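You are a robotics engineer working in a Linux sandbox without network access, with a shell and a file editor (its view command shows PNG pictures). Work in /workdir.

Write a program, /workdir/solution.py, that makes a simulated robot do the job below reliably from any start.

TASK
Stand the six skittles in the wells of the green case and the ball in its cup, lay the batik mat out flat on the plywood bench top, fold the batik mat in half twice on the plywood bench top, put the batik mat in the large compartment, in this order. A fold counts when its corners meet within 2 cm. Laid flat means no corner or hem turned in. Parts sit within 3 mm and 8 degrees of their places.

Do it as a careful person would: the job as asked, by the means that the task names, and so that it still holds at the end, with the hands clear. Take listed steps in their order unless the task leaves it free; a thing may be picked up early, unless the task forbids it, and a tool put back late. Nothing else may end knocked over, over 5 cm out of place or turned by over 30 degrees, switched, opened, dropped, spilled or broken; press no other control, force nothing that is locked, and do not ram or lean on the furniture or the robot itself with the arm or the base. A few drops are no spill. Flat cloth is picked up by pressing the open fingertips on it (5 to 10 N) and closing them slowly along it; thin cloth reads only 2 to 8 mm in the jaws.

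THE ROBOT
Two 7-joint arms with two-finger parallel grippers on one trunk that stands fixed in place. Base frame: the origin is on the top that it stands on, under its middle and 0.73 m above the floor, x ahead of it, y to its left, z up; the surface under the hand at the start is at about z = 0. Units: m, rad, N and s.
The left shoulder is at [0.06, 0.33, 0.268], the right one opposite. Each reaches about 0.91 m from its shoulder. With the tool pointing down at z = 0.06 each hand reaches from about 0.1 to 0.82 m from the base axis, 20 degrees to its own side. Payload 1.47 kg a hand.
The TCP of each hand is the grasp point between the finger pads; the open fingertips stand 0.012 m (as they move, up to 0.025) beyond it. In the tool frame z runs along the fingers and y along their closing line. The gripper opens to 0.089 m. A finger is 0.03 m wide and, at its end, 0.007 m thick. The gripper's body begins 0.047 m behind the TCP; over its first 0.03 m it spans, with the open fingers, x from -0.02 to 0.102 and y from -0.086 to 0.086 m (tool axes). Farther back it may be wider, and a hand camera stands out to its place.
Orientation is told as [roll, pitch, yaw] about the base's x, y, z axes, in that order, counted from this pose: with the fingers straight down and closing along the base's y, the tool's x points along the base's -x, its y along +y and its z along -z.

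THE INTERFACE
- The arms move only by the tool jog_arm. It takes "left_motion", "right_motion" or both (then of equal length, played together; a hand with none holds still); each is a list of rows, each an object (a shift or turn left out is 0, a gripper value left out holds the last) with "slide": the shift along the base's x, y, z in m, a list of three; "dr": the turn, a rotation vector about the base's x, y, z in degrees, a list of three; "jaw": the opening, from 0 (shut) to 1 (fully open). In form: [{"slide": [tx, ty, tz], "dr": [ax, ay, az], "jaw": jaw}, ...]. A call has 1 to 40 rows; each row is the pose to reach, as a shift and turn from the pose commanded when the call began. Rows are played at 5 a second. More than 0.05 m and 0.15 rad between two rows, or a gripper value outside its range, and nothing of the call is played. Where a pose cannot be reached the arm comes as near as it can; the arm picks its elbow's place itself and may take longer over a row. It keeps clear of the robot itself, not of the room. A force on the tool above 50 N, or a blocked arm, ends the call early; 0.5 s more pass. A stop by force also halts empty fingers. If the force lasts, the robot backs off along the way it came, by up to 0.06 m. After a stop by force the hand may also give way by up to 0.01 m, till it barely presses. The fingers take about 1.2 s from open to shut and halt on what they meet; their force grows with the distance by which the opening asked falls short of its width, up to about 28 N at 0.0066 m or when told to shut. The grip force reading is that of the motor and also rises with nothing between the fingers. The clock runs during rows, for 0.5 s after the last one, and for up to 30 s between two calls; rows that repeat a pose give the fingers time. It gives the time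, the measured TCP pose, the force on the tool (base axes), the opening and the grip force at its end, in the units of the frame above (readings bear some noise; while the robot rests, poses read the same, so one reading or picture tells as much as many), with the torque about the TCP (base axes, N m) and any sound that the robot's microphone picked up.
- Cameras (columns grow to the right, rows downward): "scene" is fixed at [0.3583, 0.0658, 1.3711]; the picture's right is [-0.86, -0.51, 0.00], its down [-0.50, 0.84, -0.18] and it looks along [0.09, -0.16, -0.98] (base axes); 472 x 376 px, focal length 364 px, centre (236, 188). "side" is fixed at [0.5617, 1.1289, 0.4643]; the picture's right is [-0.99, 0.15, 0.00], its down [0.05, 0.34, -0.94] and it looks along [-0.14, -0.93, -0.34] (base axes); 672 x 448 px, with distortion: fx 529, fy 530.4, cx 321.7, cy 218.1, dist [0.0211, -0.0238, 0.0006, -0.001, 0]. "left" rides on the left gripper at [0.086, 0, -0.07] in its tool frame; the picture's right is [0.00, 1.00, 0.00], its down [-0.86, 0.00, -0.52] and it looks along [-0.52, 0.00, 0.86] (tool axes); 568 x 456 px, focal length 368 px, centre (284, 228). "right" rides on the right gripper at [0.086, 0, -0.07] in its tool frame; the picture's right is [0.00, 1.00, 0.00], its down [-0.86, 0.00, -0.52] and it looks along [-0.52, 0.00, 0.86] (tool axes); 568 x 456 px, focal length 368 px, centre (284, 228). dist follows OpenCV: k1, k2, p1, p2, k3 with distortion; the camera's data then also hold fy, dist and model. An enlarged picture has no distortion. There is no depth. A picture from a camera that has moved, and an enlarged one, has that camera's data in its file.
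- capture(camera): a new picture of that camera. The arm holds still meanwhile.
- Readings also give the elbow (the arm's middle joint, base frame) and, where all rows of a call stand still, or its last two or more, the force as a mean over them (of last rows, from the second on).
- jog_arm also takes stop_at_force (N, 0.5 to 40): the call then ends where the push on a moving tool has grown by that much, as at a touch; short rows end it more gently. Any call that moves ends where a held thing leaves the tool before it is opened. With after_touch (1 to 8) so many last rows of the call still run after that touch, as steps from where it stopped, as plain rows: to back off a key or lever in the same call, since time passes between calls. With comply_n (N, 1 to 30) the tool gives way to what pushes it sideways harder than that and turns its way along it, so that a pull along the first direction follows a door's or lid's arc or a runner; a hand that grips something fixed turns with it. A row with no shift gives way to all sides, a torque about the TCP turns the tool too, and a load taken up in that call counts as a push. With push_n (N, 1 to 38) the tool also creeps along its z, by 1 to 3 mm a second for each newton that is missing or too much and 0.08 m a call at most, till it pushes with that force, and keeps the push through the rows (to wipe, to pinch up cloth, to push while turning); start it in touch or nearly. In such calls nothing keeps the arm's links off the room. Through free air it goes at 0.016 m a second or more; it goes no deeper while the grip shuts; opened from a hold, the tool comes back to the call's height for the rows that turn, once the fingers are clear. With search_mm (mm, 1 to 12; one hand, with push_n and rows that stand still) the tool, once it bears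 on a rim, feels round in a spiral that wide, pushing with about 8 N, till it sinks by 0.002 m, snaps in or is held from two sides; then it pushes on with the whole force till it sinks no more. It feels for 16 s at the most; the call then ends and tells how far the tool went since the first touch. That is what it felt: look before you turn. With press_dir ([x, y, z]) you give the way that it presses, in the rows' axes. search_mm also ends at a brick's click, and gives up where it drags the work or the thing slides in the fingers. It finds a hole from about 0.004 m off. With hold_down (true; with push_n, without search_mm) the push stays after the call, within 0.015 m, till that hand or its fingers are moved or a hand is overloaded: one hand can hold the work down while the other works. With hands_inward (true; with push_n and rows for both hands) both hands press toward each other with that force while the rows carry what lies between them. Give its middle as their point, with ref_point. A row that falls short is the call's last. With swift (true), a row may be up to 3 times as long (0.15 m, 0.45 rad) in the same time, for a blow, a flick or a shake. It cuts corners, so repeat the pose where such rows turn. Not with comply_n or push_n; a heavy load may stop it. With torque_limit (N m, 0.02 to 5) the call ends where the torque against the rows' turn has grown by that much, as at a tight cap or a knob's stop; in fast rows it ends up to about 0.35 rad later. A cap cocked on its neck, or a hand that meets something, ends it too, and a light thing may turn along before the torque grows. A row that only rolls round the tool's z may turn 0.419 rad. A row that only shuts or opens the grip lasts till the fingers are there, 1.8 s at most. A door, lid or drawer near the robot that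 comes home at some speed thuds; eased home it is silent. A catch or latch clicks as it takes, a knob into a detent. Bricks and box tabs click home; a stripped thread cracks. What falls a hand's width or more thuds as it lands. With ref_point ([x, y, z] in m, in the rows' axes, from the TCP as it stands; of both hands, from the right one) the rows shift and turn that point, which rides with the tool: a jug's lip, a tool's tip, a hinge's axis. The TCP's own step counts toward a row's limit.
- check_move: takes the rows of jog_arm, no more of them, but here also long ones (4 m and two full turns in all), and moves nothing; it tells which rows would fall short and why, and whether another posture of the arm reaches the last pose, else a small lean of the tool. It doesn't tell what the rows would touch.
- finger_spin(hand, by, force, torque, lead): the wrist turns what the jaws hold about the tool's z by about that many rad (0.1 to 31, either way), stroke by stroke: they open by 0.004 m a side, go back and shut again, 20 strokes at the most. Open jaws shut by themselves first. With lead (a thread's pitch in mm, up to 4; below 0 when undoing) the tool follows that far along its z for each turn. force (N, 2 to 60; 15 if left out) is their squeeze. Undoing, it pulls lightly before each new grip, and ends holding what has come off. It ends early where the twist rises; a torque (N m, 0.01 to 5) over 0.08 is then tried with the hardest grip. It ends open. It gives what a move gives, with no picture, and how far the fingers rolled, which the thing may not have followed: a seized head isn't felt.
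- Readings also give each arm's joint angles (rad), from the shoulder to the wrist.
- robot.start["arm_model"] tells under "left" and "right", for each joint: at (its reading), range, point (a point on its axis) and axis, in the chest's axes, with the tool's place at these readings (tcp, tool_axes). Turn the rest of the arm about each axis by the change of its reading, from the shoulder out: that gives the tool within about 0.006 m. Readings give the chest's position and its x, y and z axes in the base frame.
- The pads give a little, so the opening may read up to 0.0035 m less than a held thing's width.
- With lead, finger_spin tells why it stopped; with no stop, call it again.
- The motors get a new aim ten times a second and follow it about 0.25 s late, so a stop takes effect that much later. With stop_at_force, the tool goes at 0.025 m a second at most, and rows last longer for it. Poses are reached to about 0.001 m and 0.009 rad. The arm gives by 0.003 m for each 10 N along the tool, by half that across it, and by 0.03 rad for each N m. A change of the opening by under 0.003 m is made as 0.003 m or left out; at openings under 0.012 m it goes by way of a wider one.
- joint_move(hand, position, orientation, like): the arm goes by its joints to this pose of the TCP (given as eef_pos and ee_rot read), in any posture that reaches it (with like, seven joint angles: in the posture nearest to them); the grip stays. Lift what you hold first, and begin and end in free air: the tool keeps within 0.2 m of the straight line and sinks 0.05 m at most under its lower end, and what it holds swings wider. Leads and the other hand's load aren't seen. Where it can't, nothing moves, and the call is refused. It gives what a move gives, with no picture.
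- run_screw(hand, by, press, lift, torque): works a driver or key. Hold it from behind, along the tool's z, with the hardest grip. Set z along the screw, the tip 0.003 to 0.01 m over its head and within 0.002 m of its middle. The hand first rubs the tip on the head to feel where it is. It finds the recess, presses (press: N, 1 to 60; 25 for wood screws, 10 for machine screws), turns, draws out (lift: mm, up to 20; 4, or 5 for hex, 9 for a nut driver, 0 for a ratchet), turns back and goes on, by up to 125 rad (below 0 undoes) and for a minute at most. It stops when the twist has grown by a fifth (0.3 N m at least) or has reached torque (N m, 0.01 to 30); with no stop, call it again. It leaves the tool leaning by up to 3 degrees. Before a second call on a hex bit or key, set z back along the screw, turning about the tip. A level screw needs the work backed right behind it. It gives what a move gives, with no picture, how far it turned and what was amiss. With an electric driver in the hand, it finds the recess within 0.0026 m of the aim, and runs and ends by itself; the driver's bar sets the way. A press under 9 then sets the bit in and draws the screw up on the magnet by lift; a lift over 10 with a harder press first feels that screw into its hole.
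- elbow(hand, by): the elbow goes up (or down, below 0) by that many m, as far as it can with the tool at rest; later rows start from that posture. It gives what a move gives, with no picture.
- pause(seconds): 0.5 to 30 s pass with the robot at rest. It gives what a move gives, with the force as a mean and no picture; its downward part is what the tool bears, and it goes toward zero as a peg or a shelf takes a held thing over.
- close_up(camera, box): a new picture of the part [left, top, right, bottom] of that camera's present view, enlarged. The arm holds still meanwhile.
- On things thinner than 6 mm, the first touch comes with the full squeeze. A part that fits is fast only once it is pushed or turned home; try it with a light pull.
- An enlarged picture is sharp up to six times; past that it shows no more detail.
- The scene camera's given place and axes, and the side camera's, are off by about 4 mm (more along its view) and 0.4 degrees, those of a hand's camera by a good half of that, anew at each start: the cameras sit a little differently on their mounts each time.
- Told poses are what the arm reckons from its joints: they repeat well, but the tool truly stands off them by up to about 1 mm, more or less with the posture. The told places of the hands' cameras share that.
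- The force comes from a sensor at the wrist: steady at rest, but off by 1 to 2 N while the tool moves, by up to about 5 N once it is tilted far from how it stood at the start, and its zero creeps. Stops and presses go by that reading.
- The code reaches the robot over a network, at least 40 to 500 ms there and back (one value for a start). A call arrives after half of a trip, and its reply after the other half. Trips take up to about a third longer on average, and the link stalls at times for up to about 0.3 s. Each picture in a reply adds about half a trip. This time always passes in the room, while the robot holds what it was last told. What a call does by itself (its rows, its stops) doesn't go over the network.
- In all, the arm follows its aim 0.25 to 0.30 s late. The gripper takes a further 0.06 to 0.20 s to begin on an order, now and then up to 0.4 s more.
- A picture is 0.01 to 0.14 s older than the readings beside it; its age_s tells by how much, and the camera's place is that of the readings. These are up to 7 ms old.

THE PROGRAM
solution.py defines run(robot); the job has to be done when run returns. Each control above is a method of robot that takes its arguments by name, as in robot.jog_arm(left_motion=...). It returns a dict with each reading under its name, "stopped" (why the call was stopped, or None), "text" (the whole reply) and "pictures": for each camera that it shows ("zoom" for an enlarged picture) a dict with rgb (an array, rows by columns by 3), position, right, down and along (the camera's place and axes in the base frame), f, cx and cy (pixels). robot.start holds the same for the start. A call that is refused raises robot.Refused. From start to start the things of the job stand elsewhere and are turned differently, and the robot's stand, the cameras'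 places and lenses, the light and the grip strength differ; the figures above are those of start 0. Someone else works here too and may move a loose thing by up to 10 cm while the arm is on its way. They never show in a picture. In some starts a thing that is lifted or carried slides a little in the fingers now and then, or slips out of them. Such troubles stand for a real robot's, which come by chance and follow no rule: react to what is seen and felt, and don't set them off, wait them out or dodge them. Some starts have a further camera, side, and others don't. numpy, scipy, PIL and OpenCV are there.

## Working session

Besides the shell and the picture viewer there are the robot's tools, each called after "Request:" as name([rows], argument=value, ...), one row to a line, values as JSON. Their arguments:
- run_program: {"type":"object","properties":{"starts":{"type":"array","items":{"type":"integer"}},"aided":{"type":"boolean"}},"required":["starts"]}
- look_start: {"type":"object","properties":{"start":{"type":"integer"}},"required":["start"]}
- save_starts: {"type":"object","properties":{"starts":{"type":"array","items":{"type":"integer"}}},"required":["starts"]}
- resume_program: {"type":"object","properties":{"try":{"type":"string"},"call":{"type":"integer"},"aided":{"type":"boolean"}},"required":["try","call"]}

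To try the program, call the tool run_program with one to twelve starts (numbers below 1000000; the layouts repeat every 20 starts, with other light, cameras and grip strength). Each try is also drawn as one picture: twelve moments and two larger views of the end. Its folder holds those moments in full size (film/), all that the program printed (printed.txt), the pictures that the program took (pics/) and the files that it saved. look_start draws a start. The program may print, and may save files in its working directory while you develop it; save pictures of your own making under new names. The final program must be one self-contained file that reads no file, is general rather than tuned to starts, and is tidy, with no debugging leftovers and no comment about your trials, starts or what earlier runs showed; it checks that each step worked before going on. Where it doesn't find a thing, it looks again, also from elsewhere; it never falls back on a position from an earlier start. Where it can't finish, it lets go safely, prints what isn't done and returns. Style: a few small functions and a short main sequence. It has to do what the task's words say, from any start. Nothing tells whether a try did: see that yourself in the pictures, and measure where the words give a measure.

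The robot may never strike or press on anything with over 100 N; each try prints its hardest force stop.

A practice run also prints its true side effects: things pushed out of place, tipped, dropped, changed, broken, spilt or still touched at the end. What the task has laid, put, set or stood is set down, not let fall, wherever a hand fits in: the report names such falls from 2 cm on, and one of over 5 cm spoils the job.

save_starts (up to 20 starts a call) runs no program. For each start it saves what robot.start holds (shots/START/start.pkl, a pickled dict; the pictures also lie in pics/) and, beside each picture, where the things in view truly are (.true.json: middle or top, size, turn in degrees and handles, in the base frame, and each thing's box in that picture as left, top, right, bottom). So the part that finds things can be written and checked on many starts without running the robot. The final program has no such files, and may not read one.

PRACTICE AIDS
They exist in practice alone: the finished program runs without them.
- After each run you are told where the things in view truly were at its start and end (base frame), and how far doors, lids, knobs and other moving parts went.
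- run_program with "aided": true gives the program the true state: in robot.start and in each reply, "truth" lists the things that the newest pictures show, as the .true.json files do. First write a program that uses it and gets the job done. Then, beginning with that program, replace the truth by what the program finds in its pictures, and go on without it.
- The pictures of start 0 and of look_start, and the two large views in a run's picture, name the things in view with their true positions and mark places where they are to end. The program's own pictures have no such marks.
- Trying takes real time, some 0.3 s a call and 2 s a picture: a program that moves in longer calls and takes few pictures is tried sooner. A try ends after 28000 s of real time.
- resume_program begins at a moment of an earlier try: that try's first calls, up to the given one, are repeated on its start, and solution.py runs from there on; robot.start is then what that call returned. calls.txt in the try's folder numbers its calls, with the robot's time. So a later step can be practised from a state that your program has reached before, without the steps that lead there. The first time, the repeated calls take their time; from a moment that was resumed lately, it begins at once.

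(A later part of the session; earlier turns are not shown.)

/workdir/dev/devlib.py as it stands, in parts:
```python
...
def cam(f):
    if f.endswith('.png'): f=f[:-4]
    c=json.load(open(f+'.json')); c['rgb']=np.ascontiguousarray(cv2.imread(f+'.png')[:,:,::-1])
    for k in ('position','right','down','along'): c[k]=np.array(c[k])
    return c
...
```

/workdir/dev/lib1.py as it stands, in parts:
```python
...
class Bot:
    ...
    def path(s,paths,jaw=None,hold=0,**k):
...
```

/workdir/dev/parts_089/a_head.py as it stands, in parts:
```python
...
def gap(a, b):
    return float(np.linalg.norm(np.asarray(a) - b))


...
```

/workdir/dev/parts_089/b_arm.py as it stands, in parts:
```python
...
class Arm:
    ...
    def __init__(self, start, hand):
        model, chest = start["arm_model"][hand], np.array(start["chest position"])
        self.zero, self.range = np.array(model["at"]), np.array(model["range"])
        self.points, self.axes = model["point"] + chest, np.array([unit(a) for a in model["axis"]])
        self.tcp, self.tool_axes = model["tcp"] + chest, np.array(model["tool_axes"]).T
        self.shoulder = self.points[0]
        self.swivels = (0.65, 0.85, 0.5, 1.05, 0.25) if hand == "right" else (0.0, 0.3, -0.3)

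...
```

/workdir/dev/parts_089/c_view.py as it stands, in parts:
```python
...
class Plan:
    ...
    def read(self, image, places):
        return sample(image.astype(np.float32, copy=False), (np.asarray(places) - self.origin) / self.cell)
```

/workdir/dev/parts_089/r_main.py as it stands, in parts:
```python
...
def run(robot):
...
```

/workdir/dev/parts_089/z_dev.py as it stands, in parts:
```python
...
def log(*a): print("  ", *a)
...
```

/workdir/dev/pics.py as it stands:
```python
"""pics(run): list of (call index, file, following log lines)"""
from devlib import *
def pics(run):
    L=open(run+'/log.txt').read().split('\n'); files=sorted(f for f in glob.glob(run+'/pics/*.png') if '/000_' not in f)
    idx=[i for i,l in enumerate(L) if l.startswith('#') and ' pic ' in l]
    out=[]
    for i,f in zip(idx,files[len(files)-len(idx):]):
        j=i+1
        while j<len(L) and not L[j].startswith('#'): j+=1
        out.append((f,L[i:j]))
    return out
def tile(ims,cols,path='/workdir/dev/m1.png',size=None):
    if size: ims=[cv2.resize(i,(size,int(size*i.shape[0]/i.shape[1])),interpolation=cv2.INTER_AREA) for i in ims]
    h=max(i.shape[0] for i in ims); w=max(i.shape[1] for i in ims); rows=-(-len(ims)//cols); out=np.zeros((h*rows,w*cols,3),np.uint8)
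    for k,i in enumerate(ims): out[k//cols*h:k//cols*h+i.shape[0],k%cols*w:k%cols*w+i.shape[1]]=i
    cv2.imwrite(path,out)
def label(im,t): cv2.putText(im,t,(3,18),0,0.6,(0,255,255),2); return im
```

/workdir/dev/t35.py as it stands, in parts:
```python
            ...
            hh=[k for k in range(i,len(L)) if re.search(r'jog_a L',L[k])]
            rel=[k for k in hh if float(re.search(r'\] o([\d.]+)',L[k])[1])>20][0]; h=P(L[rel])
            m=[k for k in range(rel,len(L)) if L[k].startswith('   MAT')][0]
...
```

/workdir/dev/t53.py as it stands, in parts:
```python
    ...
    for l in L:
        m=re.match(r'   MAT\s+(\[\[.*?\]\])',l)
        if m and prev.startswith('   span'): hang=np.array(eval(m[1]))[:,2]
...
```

```bash
cd /workdir; python3 - <<'EOF'
import re
def seg(s, a, n=0, maxl=70):
    L=open(f'runs/089_start{s}/log.txt').read().split('\n'); st=[i for i,l in enumerate(L) if l.startswith('   step')]
    print('=====',s); 
    for l in L[st[a]:st[a+1]+1][:maxl]:
        if not l.startswith(('   site','   top','   call')): print(l[:200])
seg(160,5)
EOF
grep -E "^   (step3|plan)" runs/089_start154/log.txt | cut -c1-200
```

```text
===== 160
   step1 sides [141 410] area 0.491 flaws [0 2 2 3] 6 true [[70, -207, 13], [69, 210, 11], [69, 211, 1], [68, -206, 4]] gaps [  9  10 416 417 417 418]
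   MAT  [[0.593, -0.21, 0.013], [0.418, 0.168, 0.011], [0.417, 0.169, 0.001], [0.591, -0.21, 0.004]] open 0.5 top 0.015 {}
#312 t551.0 joint R [ 0.542 -0.217  0.19 ] r[   0    0 -155] F[-0.1, -0.4, 0.2] o39.6 c0.14 s0.7
#313 t551.9 jog_a R [ 0.542 -0.218  0.17 ] r[   0    0 -155] F[0.0, -0.5, 0.2] o39.6 c0.14 s0.7
#314 pic {'camera': 'right'}
   take right [ 0.529 -0.238] -> [ 0.524 -0.244] 115 0.0 False
#315 t553.7 jog_a R [ 0.536 -0.222  0.058] r[   0    0 -155] F[-0.1, -0.4, -0.1] o44.9 c0.15 s0.7
#316 t555.6 jog_a R [ 0.537 -0.224  0.031] r[  -2    0 -156] F[0.1, -0.6, 0.2] o44.9 c0.17 s0.7
#317 t557.2 jog_a R [ 0.537 -0.224  0.024] r[  -2    0 -156] F[-1.9, -0.4, 7.0] o45.2 c0.17 s0.7
#318 t565.3 jog_a R [ 0.531 -0.208  0.026] r[  -4    0 -156] F[0.1, -1.2, 7.7] o4.3 c0.17 s0.7
#319 t566.3 jog_a R [ 0.529 -0.207  0.043] r[   0    0 -155] F[0.1, -0.3, 0.1] o4.0 c0.15 s0.7
#320 t567.8 jog_a R [ 0.5   -0.143  0.11 ] r[   1    0 -155] F[0.3, -0.7, 0.0] o4.0 c0.10 s0.7
#321 pic {'camera': 'right'}
   behind 0.0
   MAT lifted [[0.55, -0.141, 0.107], [0.42, 0.166, 0.011], [0.419, 0.167, 0.001], [0.493, -0.175, 0.022]] open 0.42 top 0.107 {}
#322 t569.8 jog_a R [ 0.462 -0.058  0.17 ] r[   0    0 -155] F[0.3, -1.0, 0.0] o4.0 c0.07 s0.7
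#323 pic {'camera': 'scene', 'box': [135, 131, 326, 282]}
#324 t571.4 jog_a R [0.432 0.006 0.16 ] r[   0    0 -155] F[0.1, -0.7, 0.0] o4.0 c0.05 s0.7
#325 pic {'camera': 'right'}
   take right [0.351 0.129] -> [0.352 0.134] -65 0.0 False
#326 t573.0 jog_a R [0.419 0.042 0.115] r[   0    0 -155] F[0.1, -0.7, -0.1] o4.0 c0.04 s0.8
#327 t574.7 jog_a R [0.41  0.061 0.075] r[   0    0 -155] F[0.0, -0.4, 0.2] o4.0 c0.03 s0.8
#328 pic {'camera': 'scene', 'box': [135, 131, 326, 282]}
   crease -1 0.055 0.012945776530183035 0.017491405836723213
#329 t576.0 jog_a R [0.406 0.069 0.076] r[   0    0 -155] F[-0.1, -0.7, 0.0] o4.0 c0.03 s0.8
#330 t577.1 elbow R [0.406 0.069 0.075] r[   0    0 -155] F[-0.1, -0.6, 0.0] o4.0 c0.06 s0.6
#331 t578.2 jog_a R [0.398 0.085 0.075] r[   0    0 -155] F[0.2, -0.7, -0.2] o4.0 c0.06 s0.6
#332 pic {'camera': 'scene', 'box': [135, 131, 326, 282]}
   crease -1 0.028 0.00963789736341974 0.014183526669959918
#333 t579.9 jog_a R [0.388 0.107 0.075] r[   0    0 -155] F[0.0, -0.6, -0.1] o4.0 c0.05 s0.6
#334 pic {'camera': 'scene', 'box': [135, 131, 326, 282]}
   crease -1 0.0038880046610681417 -0.0054406164710094065 -0.0008949871644692289
#335 t582.4 jog_a R [0.388 0.107 0.075] r[   0    0 -155] F[0.0, -0.3, 0.0] o44.9 c0.05 s0.6
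#336 t583.7 jog_a R [0.388 0.106 0.191] r[   0    0 -155] F[-0.1, -0.4, 0.4] o44.9 c0.07 s0.6
#337 t586.6 joint R [ 0.5   -0.351  0.64 ] r[  0  63 180] F[0.6, 0.1, -0.5] o44.9 c0.05 s0.6
#338 pic {'camera': 'scene'}
#339 pic {'camera': 'scene', 'box': [131, 158, 346, 330]}
    area 0.0297 whole True [([0.403, 0.181], -94, np.float32(0.83), True), ([0.506, -0.022], 149, np.float32(0.04), True), ([0.291, 0.102], -19, np.float32(0.01), True), ([0.375, -0.067], 65, np.float
   MAT  [[0.406, 0.185, 0.003], [0.422, 0.167, 0.002], [0.419, 0.168, 0.001], [0.395, 0.053, 0.005]] open 0.27 top 0.035 {}
   MAT  [[0.406, 0.185, 0.003], [0.422, 0.167, 0.002], [0.419, 0.168, 0.001], [0.395, 0.053, 0.005]] open 0.27 top 0.035 {}
   MAT  [[0.406, 0.185, 0.003], [0.422, 0.167, 0.002], [0.419, 0.168, 0.001], [0.395, 0.053, 0.005]] open 0.27 top 0.035 {}
   MARK r 6 [8. 3.] [[222, 15, 3], [200, 7, 2], [202, 9, 1], [104, 75, 5]]
#340 t590.6 joint R [0.358 0.015 0.19 ] r[  -3    0 -155] F[-0.4, -0.6, 0.0] o44.9 c0.06 s0.6
#341 t592.9 jog_a R [0.357 0.015 0.06 ] r[  -4    0 -155] F[-0.2, -0.6, 0.0] o11.9 c0.04 s0.6
#342 t594.8 jog_a R [0.357 0.014 0.03 ] r[  -3    0 -155] F[-0.4, -0.8, 0.7] o11.9 c0.04 s0.6
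#343 t596.5 jog_a R [0.357 0.014 0.029] r[  -3    0 -155] F[-1.0, -1.9, 7.3] o11.9 c0.03 s0.6
#344 t601.6 jog_a R [0.341 0.05  0.014] r[  -1    0 -155] F[-0.4, -2.5, 7.3] o90.1 c0.01 s0.7
#345 t602.8 jog_a R [0.34  0.05  0.058] r[  -1    0 -155] F[-0.1, -0.5, -0.1] o88.8 c0.02 s0.7
#346 t604.2 jog_a R [0.34 0.05 0.19] r[  -1    0 -155] F[-0.1, -0.7, 0.2] o88.8 c0.06 s0.6
#347 t605.8 joint R [0.444 0.054 0.19 ] r[  -3    0 -155] F[0.3, -0.5, 0.0] o88.8 c0.07 s0.7
#348 t607.3 jog_a R [0.443 0.055 0.06 ] r[  -3    0 -155] F[-0.3, -0.5, 0.3] o12.5 c0.06 s0.7
#349 t609.2 jog_a R [0.443 0.054 0.031] r[  -3    0 -155] F[-0.1, -0.3, 1.2] o12.5 c0.06 s0.7
#350 t610.9 jog_a R [0.444 0.054 0.029] r[  -3    0 -155] F[-1.6, -1.6, 8.1] o12.5 c0.06 s0.7
#351 t616.0 jog_a R [0.427 0.09  0.015] r[  -1    1 -155] F[-0.2, -2.3, 6.0] o89.8 c0.05 s0.7
#352 t617.1 jog_a R [0.426 0.09  0.057] r[  -1    0 -155] F[-0.2, -0.5, 0.2] o88.4 c0.05 s0.7
#353 t618.6 jog_a R [0.426 0.09  0.19 ] r[  -1    0 -155] F[-0.1, -0.3, 0.1] o88.4 c0.06 s0.7
#354 t620.1 joint R [0.344 0.042 0.19 ] r[  -4    0 -155] F[-0.1, -0.7, 0.2] o88.4 c0.03 s0.8
#355 t621.2 elbow R [0.345 0.042 0.19 ] r[  -3    0 -155] F[0.0, -0.8, 0.4] o88.4 c0.07 s0.6
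#356 t622.9 jog_a R [0.345 0.041 0.059] r[  -3    0 -155] F[0.7, -1.4, 0.2] o11.9 c0.04 s0.6
#357 t624.7 jog_a R [0.344 0.042 0.031] r[  -3    0 -155] F[-0.2, -0.6, 0.3] o11.9 c0.03 s0.6
#358 t626.5 jog_a R [0.345 0.043 0.028] r[  -3    0 -155] F[-1.5, -2.2, 7.4] o11.9 c0.03 s0.6
#359 t631.6 jog_a R [0.328 0.078 0.016] r[  -1    0 -155] F[0.3, -2.0, 6.7] o89.1 c0.01 s0.7
#360 t632.7 jog_a R [0.327 0.078 0.057] r[  -1    0 -155] F[-0.2, -0.8, -0.2] o88.8 c0.02 s0.6
#361 t634.2 jog_a R [0.327 0.078 0.191] r[  -1    0 -155] F[-0.4, -0.5, 0.2] o88.8 c0.06 s0.6
   plan -1 0.53 [ 0.561 -0.105  0.933  0.893] [113.62   53.433  76.85 ] 11 17
   step3 sides [149 207] area 0.264 flaws [1 2 6 0] 9 true [[-65, 99, 13], [-74, 101, 7], [-74, 101, 6], [-68, 97, 15]] gaps [ 1  5 11 11 12 12]
   plan -1 2.02 [0.615 0.197 1.278 1.238] [71.574 73.199 69.171] 1 5
   step3 sides [149 204] area 0.260 flaws [4 2 6 1] 11 true [[-62, 96, 11], [-74, 99, 8], [-74, 99, 6], [-65, 96, 15]] gaps [ 2  5 12 13 13 13]
   plan -1 1.79 [0.619 0.185 1.205 0.855] [72.281 69.04  68.438] 1 4
   step3 sides [148 205] area 0.260 flaws [1 3 1 1] 8 true [[-62, 98, 12], [-74, 99, 7], [-72, 100, 6], [-70, 96, 15]] gaps [ 2  9  9 10 12 13]
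```

```bash
cd /workdir; ls runs/089_start157/film; cat > dev/t54.py <<'EOF'
import sys,re; sys.path.insert(0,'/workdir/dev')
from pics import *
ims=[]
for spec in sys.argv[1:]:
    run,*calls=spec.split(':')
    P={int(l[0][1:].split()[0]):f for f,l in pics('/workdir/runs/'+run)}
    for c in calls: ims.append(label(cv2.imread(P[int(c)]),run[-3:]+' #'+c))
tile(ims,4,size=500)
EOF
python3 dev/t54.py 089_start157:221:253:254 089_start158:273 089_start160:314:321:323:339
```

```text
00_0s.png
01_84s.png
02_222s.png
03_348s.png
04_462s.png
05_668s.png
06_725s.png
07_822s.png
08_873s.png
09_985s.png
10_1134s.png
11_1144s.png
```

View /workdir/dev/m1.png

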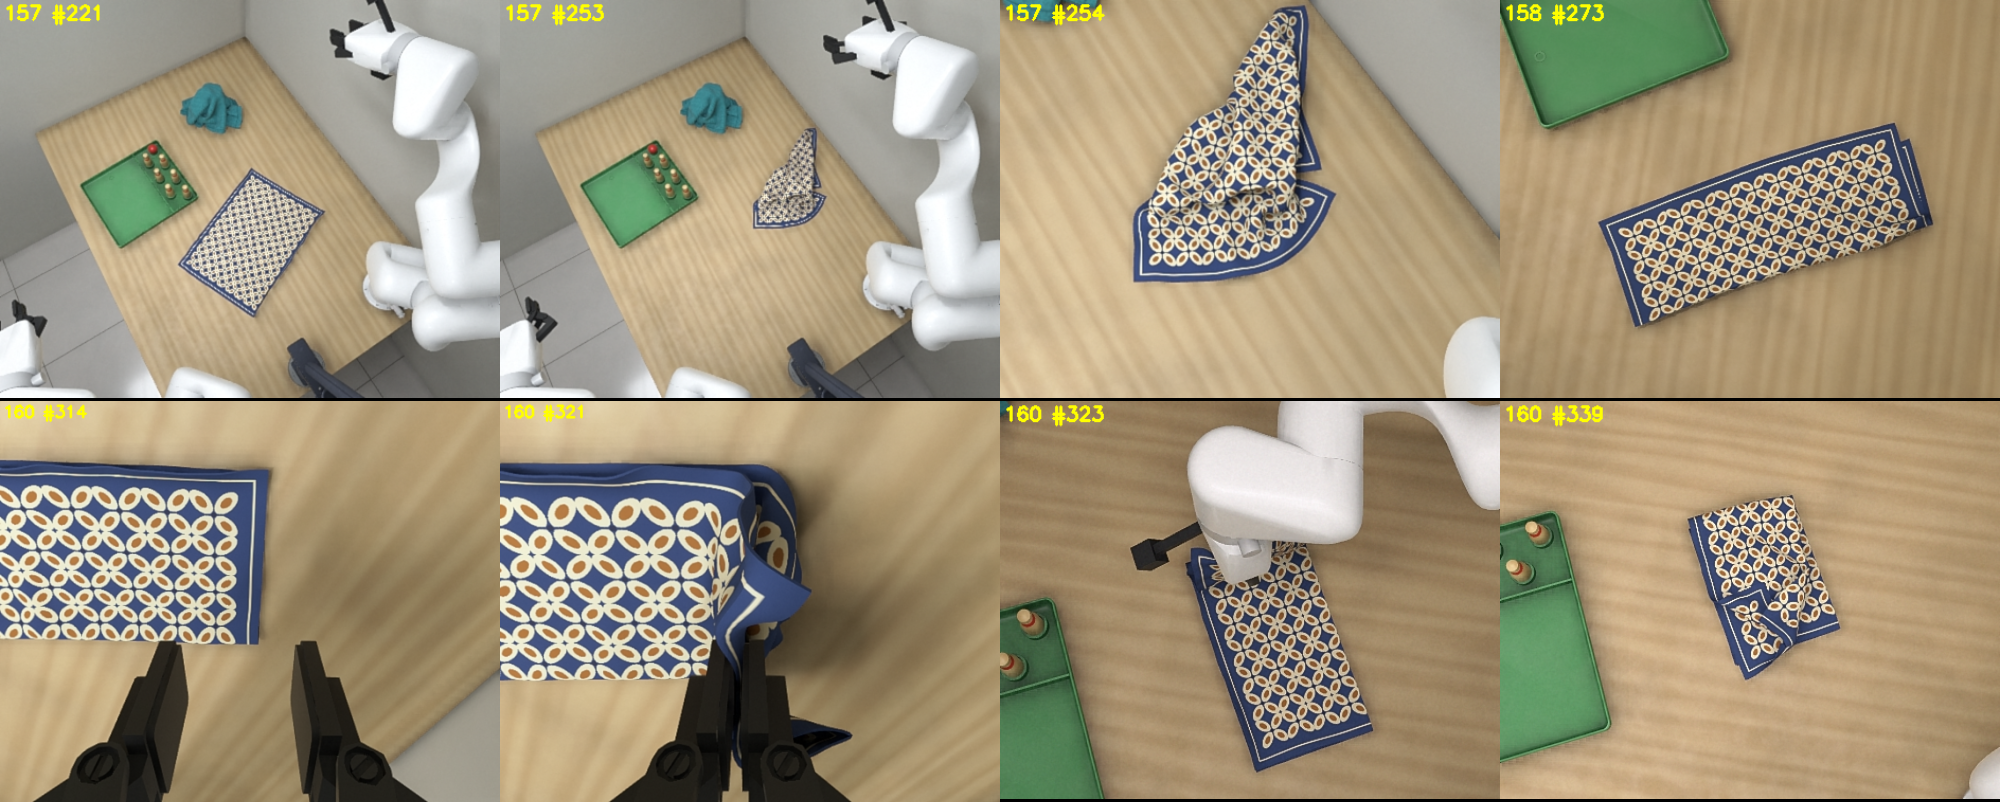

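```bash
cd /workdir; cat > dev/t55.py <<'EOF'
import sys,re; sys.path.insert(0,'/workdir/dev')
from pics import *
ims=[]
for run in sorted(glob.glob('/workdir/runs/0[78][0-9]_*')):
    if run.split('/')[-1][:3] not in ('078','081','089'): continue
    L=open(run+'/log.txt').read().split('\n')
    for f,l in pics(run):
        b=[x for x in l if 'behind' in x]
        if not b: continue
        i=L.index(l[0]); o=re.findall(r' o([\d.]+)',L[i-1])[-1]
        m=[x for x in l if 'MAT' in x]; C=np.array(eval(re.search(r'\[\[.*?\]\]',m[0])[0])); p=cam(f)
        k=np.argsort(np.linalg.norm(C[:,:2]-p['position'][:2],axis=1))[:2]
        im=cv2.imread(f)
        ims.append((C[k,2].min(),label(im,'%s o%s b%.1f z%d/%d d%d'%(run[-3:],o,float(b[0].split()[1] if b[0].split()[1]!='False' else 0),*(1000*C[k,2]),1000*gap(*C[k])))))
ims.sort(key=lambda x:x[0]); print(len(ims))
tile([i for _,i in ims],7,size=285)
EOF
sed -i 's/0.6,(0,255,255),2)/0.6*max(1,im.shape[1]\/330),(0,255,255),2)/; s/(3,18)/(3,28)/' dev/pics.py; python3 dev/t55.py
```

```text
43
```

View /workdir/dev/m1.png

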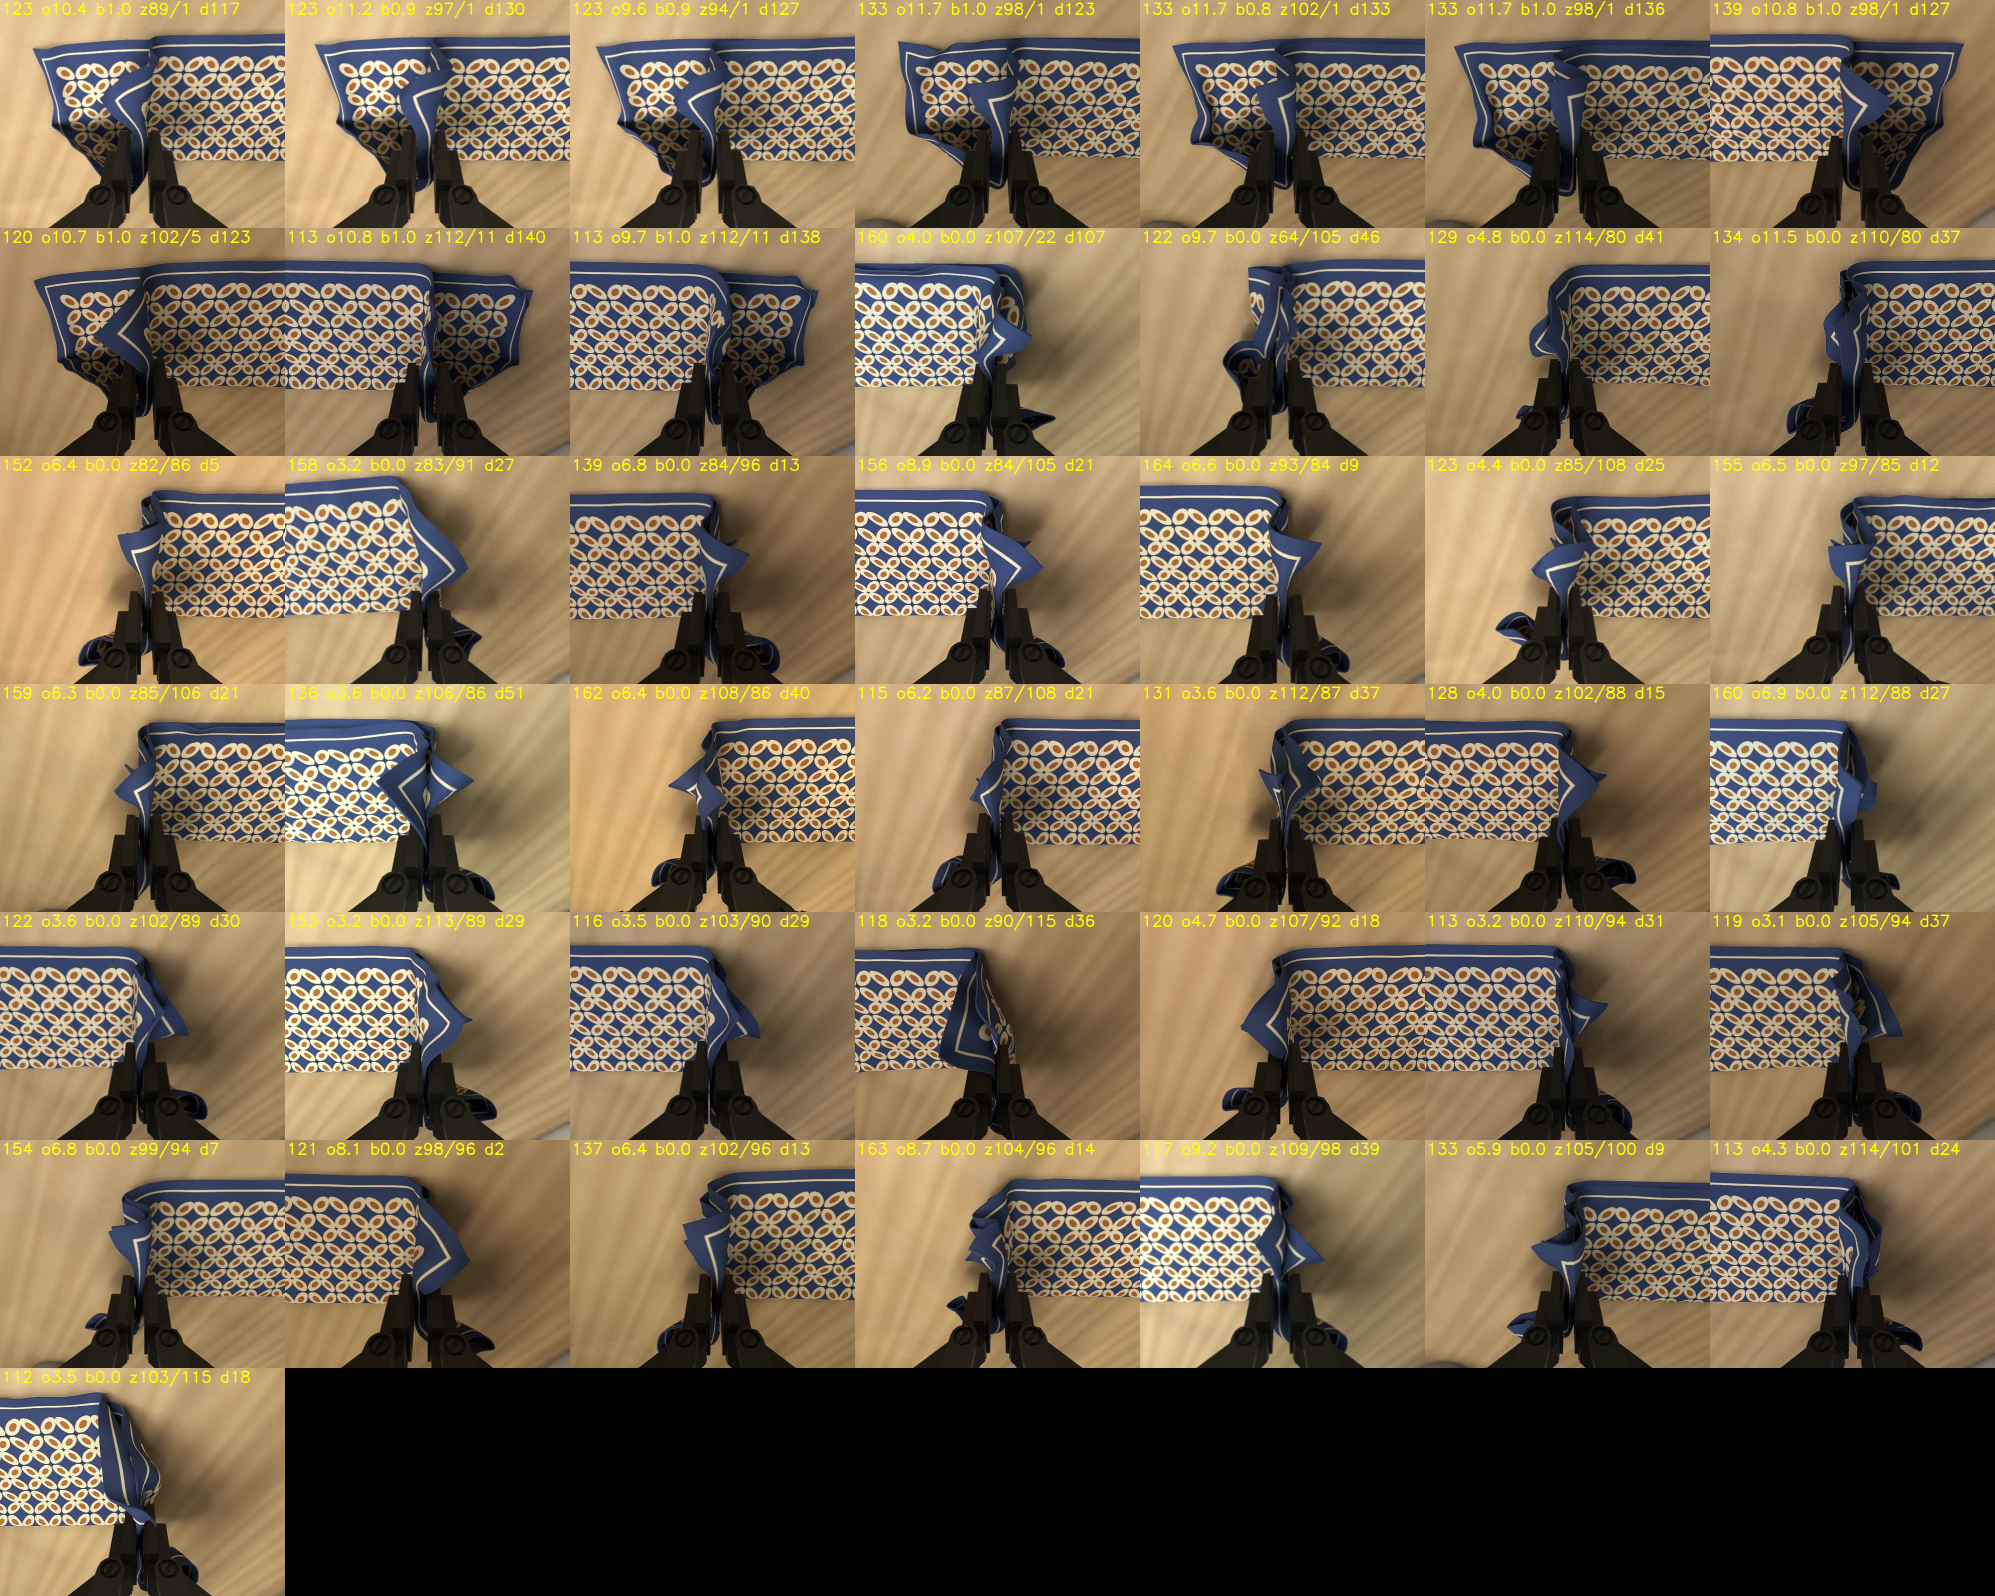

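```bash
cd /workdir; wc -l dev/parts/*; cat dev/mk.sh; cat dev/main_all.py; cat dev/parts/r_main.py dev/parts/z_dev.py
```

```text
    84 dev/parts/a_head.py
   275 dev/parts/b_arm.py
    87 dev/parts/c_view.py
    66 dev/parts/d_bench.py
   145 dev/parts/e_caseview.py
   238 dev/parts/f_kit.py
   299 dev/parts/m_matview.py
   255 dev/parts/n_cloth.py
   172 dev/parts/o_spread.py
    87 dev/parts/p_fold.py
   117 dev/parts/q_pack.py
    44 dev/parts/r_main.py
    92 dev/parts/z_dev.py
  1961 total
#!/bin/bash
# mk.sh main.py : solution = parts + dev hooks + given main
cd /workdir; cat dev/parts/[a-y]_*.py dev/parts/z_dev.py "$1" > solution.py; python3 -c "import ast;ast.parse(open('solution.py').read())"; date
DEV.update(limit=1100)
work = full


# ---------------------------------------------------------------- the job

def stow(mat):
    """Take the mat through its steps. One that goes wrong is done again, from the start if it undid the one before."""
    steps = [("laid out flat", mat.flatten, mat.is_spread),
             ("folded once", mat.fold_lengthwise, lambda view: view.lies_folded(LONG)),
             ("folded twice", mat.fold_across, lambda view: view.lies_folded(LONG / 2)),
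             ("in its compartment", mat.put_away, lambda view: mat.lies_inside(view) and view.lies_folded(LONG / 2, 1.15))]
    mat.choose_sites()
    view, done, misses = mat.look(), 0, 0
    for _ in range(45):
        _, step, check = steps[done]
        try:
            step(view)
        except Trouble as trouble:
            print(f"Looking again, since {trouble}.")
            mat.set_down()
        mat.rig.park(*HANDS)
        view = mat.look()
        note(mat, view, done, check(view))
        if check(view):
            done, misses = done + 1, 0
        elif done and (misses == 2 or not steps[done - 1][2](view)):
            done, misses = 0, 0
        else:
            misses += 1
        if done == len(steps):
            return
    raise Trouble(f"the mat is not {steps[done][0]}")


def run(robot):
    rig = Rig(robot)
    kit = Kit(rig)
    mat = Packing(rig, kit)
    try:
        kit.fill()
        stow(mat)
        kit.fill()
        print("Done: the skittles, the ball and the folded mat are in the case.")
    except Trouble as trouble:
        print(f"Not done: {trouble}.")

# ================================================================ DEV
import pickle, os
np.set_printoptions(precision=3, suppress=True, linewidth=170)
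DEV = {"n": 0, "truth": None, "rig": None}
def log(*a): print("  ", *a)
_order = Rig.order
def _dev_order(self, name, **k):
    DEV["n"] += 1
    r = _order(self, name, **k)
    if r.get("truth"): DEV["truth"] = r["truth"]
    if "left_eef_pos" in r:
        hs = [h for h in HANDS if h + "_motion" in k or k.get("hand") == h]
        extra = [l for l in r["text"].split("\n") if not l.startswith(("left_", "right_", "chest", "clock", "left joints", "right joints", "truth", "hardest", "stops so"))]
        print(f"#{DEV['n']} t{r['clock']} {name[:5]}", *[f"{h[0].upper()} {np.round(r[h+'_eef_pos'],3)} r{np.degrees(r[h+'_ee_rot']).round().astype(int)} F{r[h+'_ft_force']} o{r[h+'_opening']*1000:.1f} c{self.arms[h].clearance(self.joints(h)):.2f} s{self.arms[h].swivel(self.joints(h)):.1f}" for h in hs], *extra)
    elif r.get("pictures"): print(f"#{DEV['n']} pic {k}")
    return r
Rig.order = _dev_order
def dev_rig(robot, start=None):
    if "arm_model" not in robot.start or "chest position" not in robot.start:
        base = pickle.load(open(f"/workdir/shots/{start or int(os.getcwd().split('start')[-1]) % 20}/start.pkl", "rb"))
        robot.start.setdefault("arm_model", base["arm_model"]); robot.start.setdefault("chest position", base["chest position"])
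    for c in ("scene", *HANDS):
        if c not in robot.start.setdefault("pictures", {}): robot.start["pictures"][c] = robot.capture(camera=c)["pictures"][c]
    if "left_eef_pos" not in robot.start: robot.start.update({k: v for k, v in robot.pause(seconds=0.5).items() if k != "pictures"})
    DEV["truth"] = robot.start.get("truth"); DEV["start"] = int(os.getcwd().split("start")[-1]) if "start" in os.getcwd() else 0
    return Rig(robot)
_init = Rig.__init__
def _dev_init(self, robot): _init(self, robot); DEV['rig'] = self
Rig.__init__ = _dev_init
def true_mat(tag=""):
    for t in DEV["truth"] or []:
        if "mat" in t["name"]:
            print("   MAT", tag, t["own_corners"], "open", t["lies_open"], "top", t["top_z"], {k: v for k, v in t.items() if k not in ("name", "own_corners", "lies_open", "top_z", "corners", "centre", "box")}); return np.array(t["own_corners"])
def show(view, tag=""):
    log(tag, "area %.4f" % getattr(view, "area", 0), "whole", getattr(view, "whole", None), [(c.tip.round(3).tolist(), round(np.degrees(bearing(c.inward))), round(c.score, 2), bool(c.alone)) for c in view.corners]); true_mat()
def zoom(rig, cam, p, r):
    c = rig.scene if cam == "scene" else DEV.setdefault("side", None) or rig.order("capture", camera="side")["pictures"]["side"]
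    if cam == "side": DEV["side"] = c
    (u, v), w = project(c, np.array(p, float)), c["f"] * r / ((np.array(p) - c["position"]) @ c["along"])
    H, W = c["rgb"].shape[:2]
    return rig.order("close_up", camera=cam, box=[int(max(0, u - w * W / H)), int(max(0, v - w)), int(min(W, u + w * W / H)), int(min(H, v + w))])["pictures"]["zoom"]
job = run
NOTES = []
def main(robot):
    import traceback, sys
    with open("log.txt", "w", buffering=1) as f:
        out, sys.stdout = sys.stdout, f
        try: note = work(robot)
        except Exception as e: traceback.print_exc(file=f); note = ' '.join(NOTES) + ' ' + repr(e)
        sys.stdout = out
    print(note)
run = main
def true_compartment():
    import json
    t = [t for t in json.load(open(f"/workdir/shots/{DEV['start'] % 20}/pics/000_scene.true.json"))["things"] if "compartment" in t["name"]][0]
    return Frame(t["top"][:2], heading(np.radians(t["yaw"])))
def shape(view, tag):
    f, half = view.rectangle(); c = true_mat(tag); fl = view.flaws()
    log(tag, "sides", (2000 * half).round().astype(int), "area %.3f" % (view.area / LONG / SHORT), "flaws", (fl[0].ravel() * 1000).round().astype(int), round(fl[1] * 1000),
        "true", None if c is None else [(np.r_[f.local(p[:2]), p[2]] * 1000).round().astype(int).tolist() for p in c], "gaps", None if c is None else (1000 * np.sort([gap(a, b) for a in c for b in c])[4::2]).round().astype(int))
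def true_parts(kit, near=None):
    T = DEV["truth"] or []
    for t in T:
        if "case" in t["name"] and near is None: print("   CASE", t["centre"], t["yaw"])
        if ("skittle" in t["name"] or "ball" in t["name"]) and (gap(t["centre"][:2], near[:2]) < 0.02 if near is not None else t["tilt"] > 1 and "ball" not in t["name"]):
            print("   TRUE", t["name"], t["centre"], "tilt", t["tilt"], t["foot_top_z"], near)
def gaps(tag, done):
    c = true_mat()
    if c is not None and done:
        g = lambda c: (1000 * np.sort([gap(a, b) for a in c for b in c])[4::2]).round().astype(int)[[0, 1, 5, 5][done]]
        NOTES[-1] += f"{tag}{g(c)}/{g(c[:, :2])}"
def mark(tag, top):
    NOTES.append(f"[{tag}{top.hidden}:{top.slip[0]*1000:.0f},{top.slip[1]*1000:.0f}"); gaps("=", 2); NOTES[-1] += "]"
    c = true_mat()
    if c is not None: log("MARK", tag, top.hidden, (1000 * top.slip).round(), [(np.r_[top.axes @ (p[:2] - top.corner), p[2]] * 1000).round().astype(int).tolist() for p in c])
def note(mat, view, done, ok):
    rig = mat.rig; shape(view, f"step{done}"); log("call", DEV["n"])
    if done > 1: log("MARK end", [(np.r_[t.axes @ (p[:2] - t.corner), p[2]] * 1000).round().astype(int).tolist() for t in [TopLayer(view)] for p in true_mat()])
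    NOTES.append("SFGP"[done] + ("" if ok else "!") + (kinks(mat, view) if done == 0 else "")); gaps("", done)
    if rig.now["clock"] > DEV.get("limit", 1e9): raise Trouble("dev time limit")
def kinks(mat, view):
    c = true_mat()
    if c is None or view.area < 0.95 * LONG * SHORT: return ""
    f = mat.sides(view)[0]; P = f.local(c[:, :2]); sg = np.sign(P); d = P - sg * (0.145, 0.205); e = (d - np.median(d, 0)) * -sg
    return f"{view.flaws()[0].max()*1000:.0f}(" + " ".join(f"{k}{'n' if sg[k, 0] < 0 else 'f'}:{np.hypot(*np.maximum(e[k], 0))*1000:.0f},{c[k, 2]*1000:.0f}" for k in range(4) if max(*e[k], c[k, 2]) > 0.007) + ")"
def full(robot):
    dev_rig(robot); job(robot)
    return " ".join(NOTES) + " | " + " ".join(l.strip()[:70] for l in open("log.txt") if l.startswith(("Trying", "Looking", "Not done", "Done")))[:400]
def tick(tag):
    NOTES.append(tag)
    if DEV["rig"] and DEV["rig"].now["clock"] > DEV.get("limit", 1e9): raise KeyError("dev time limit")
```

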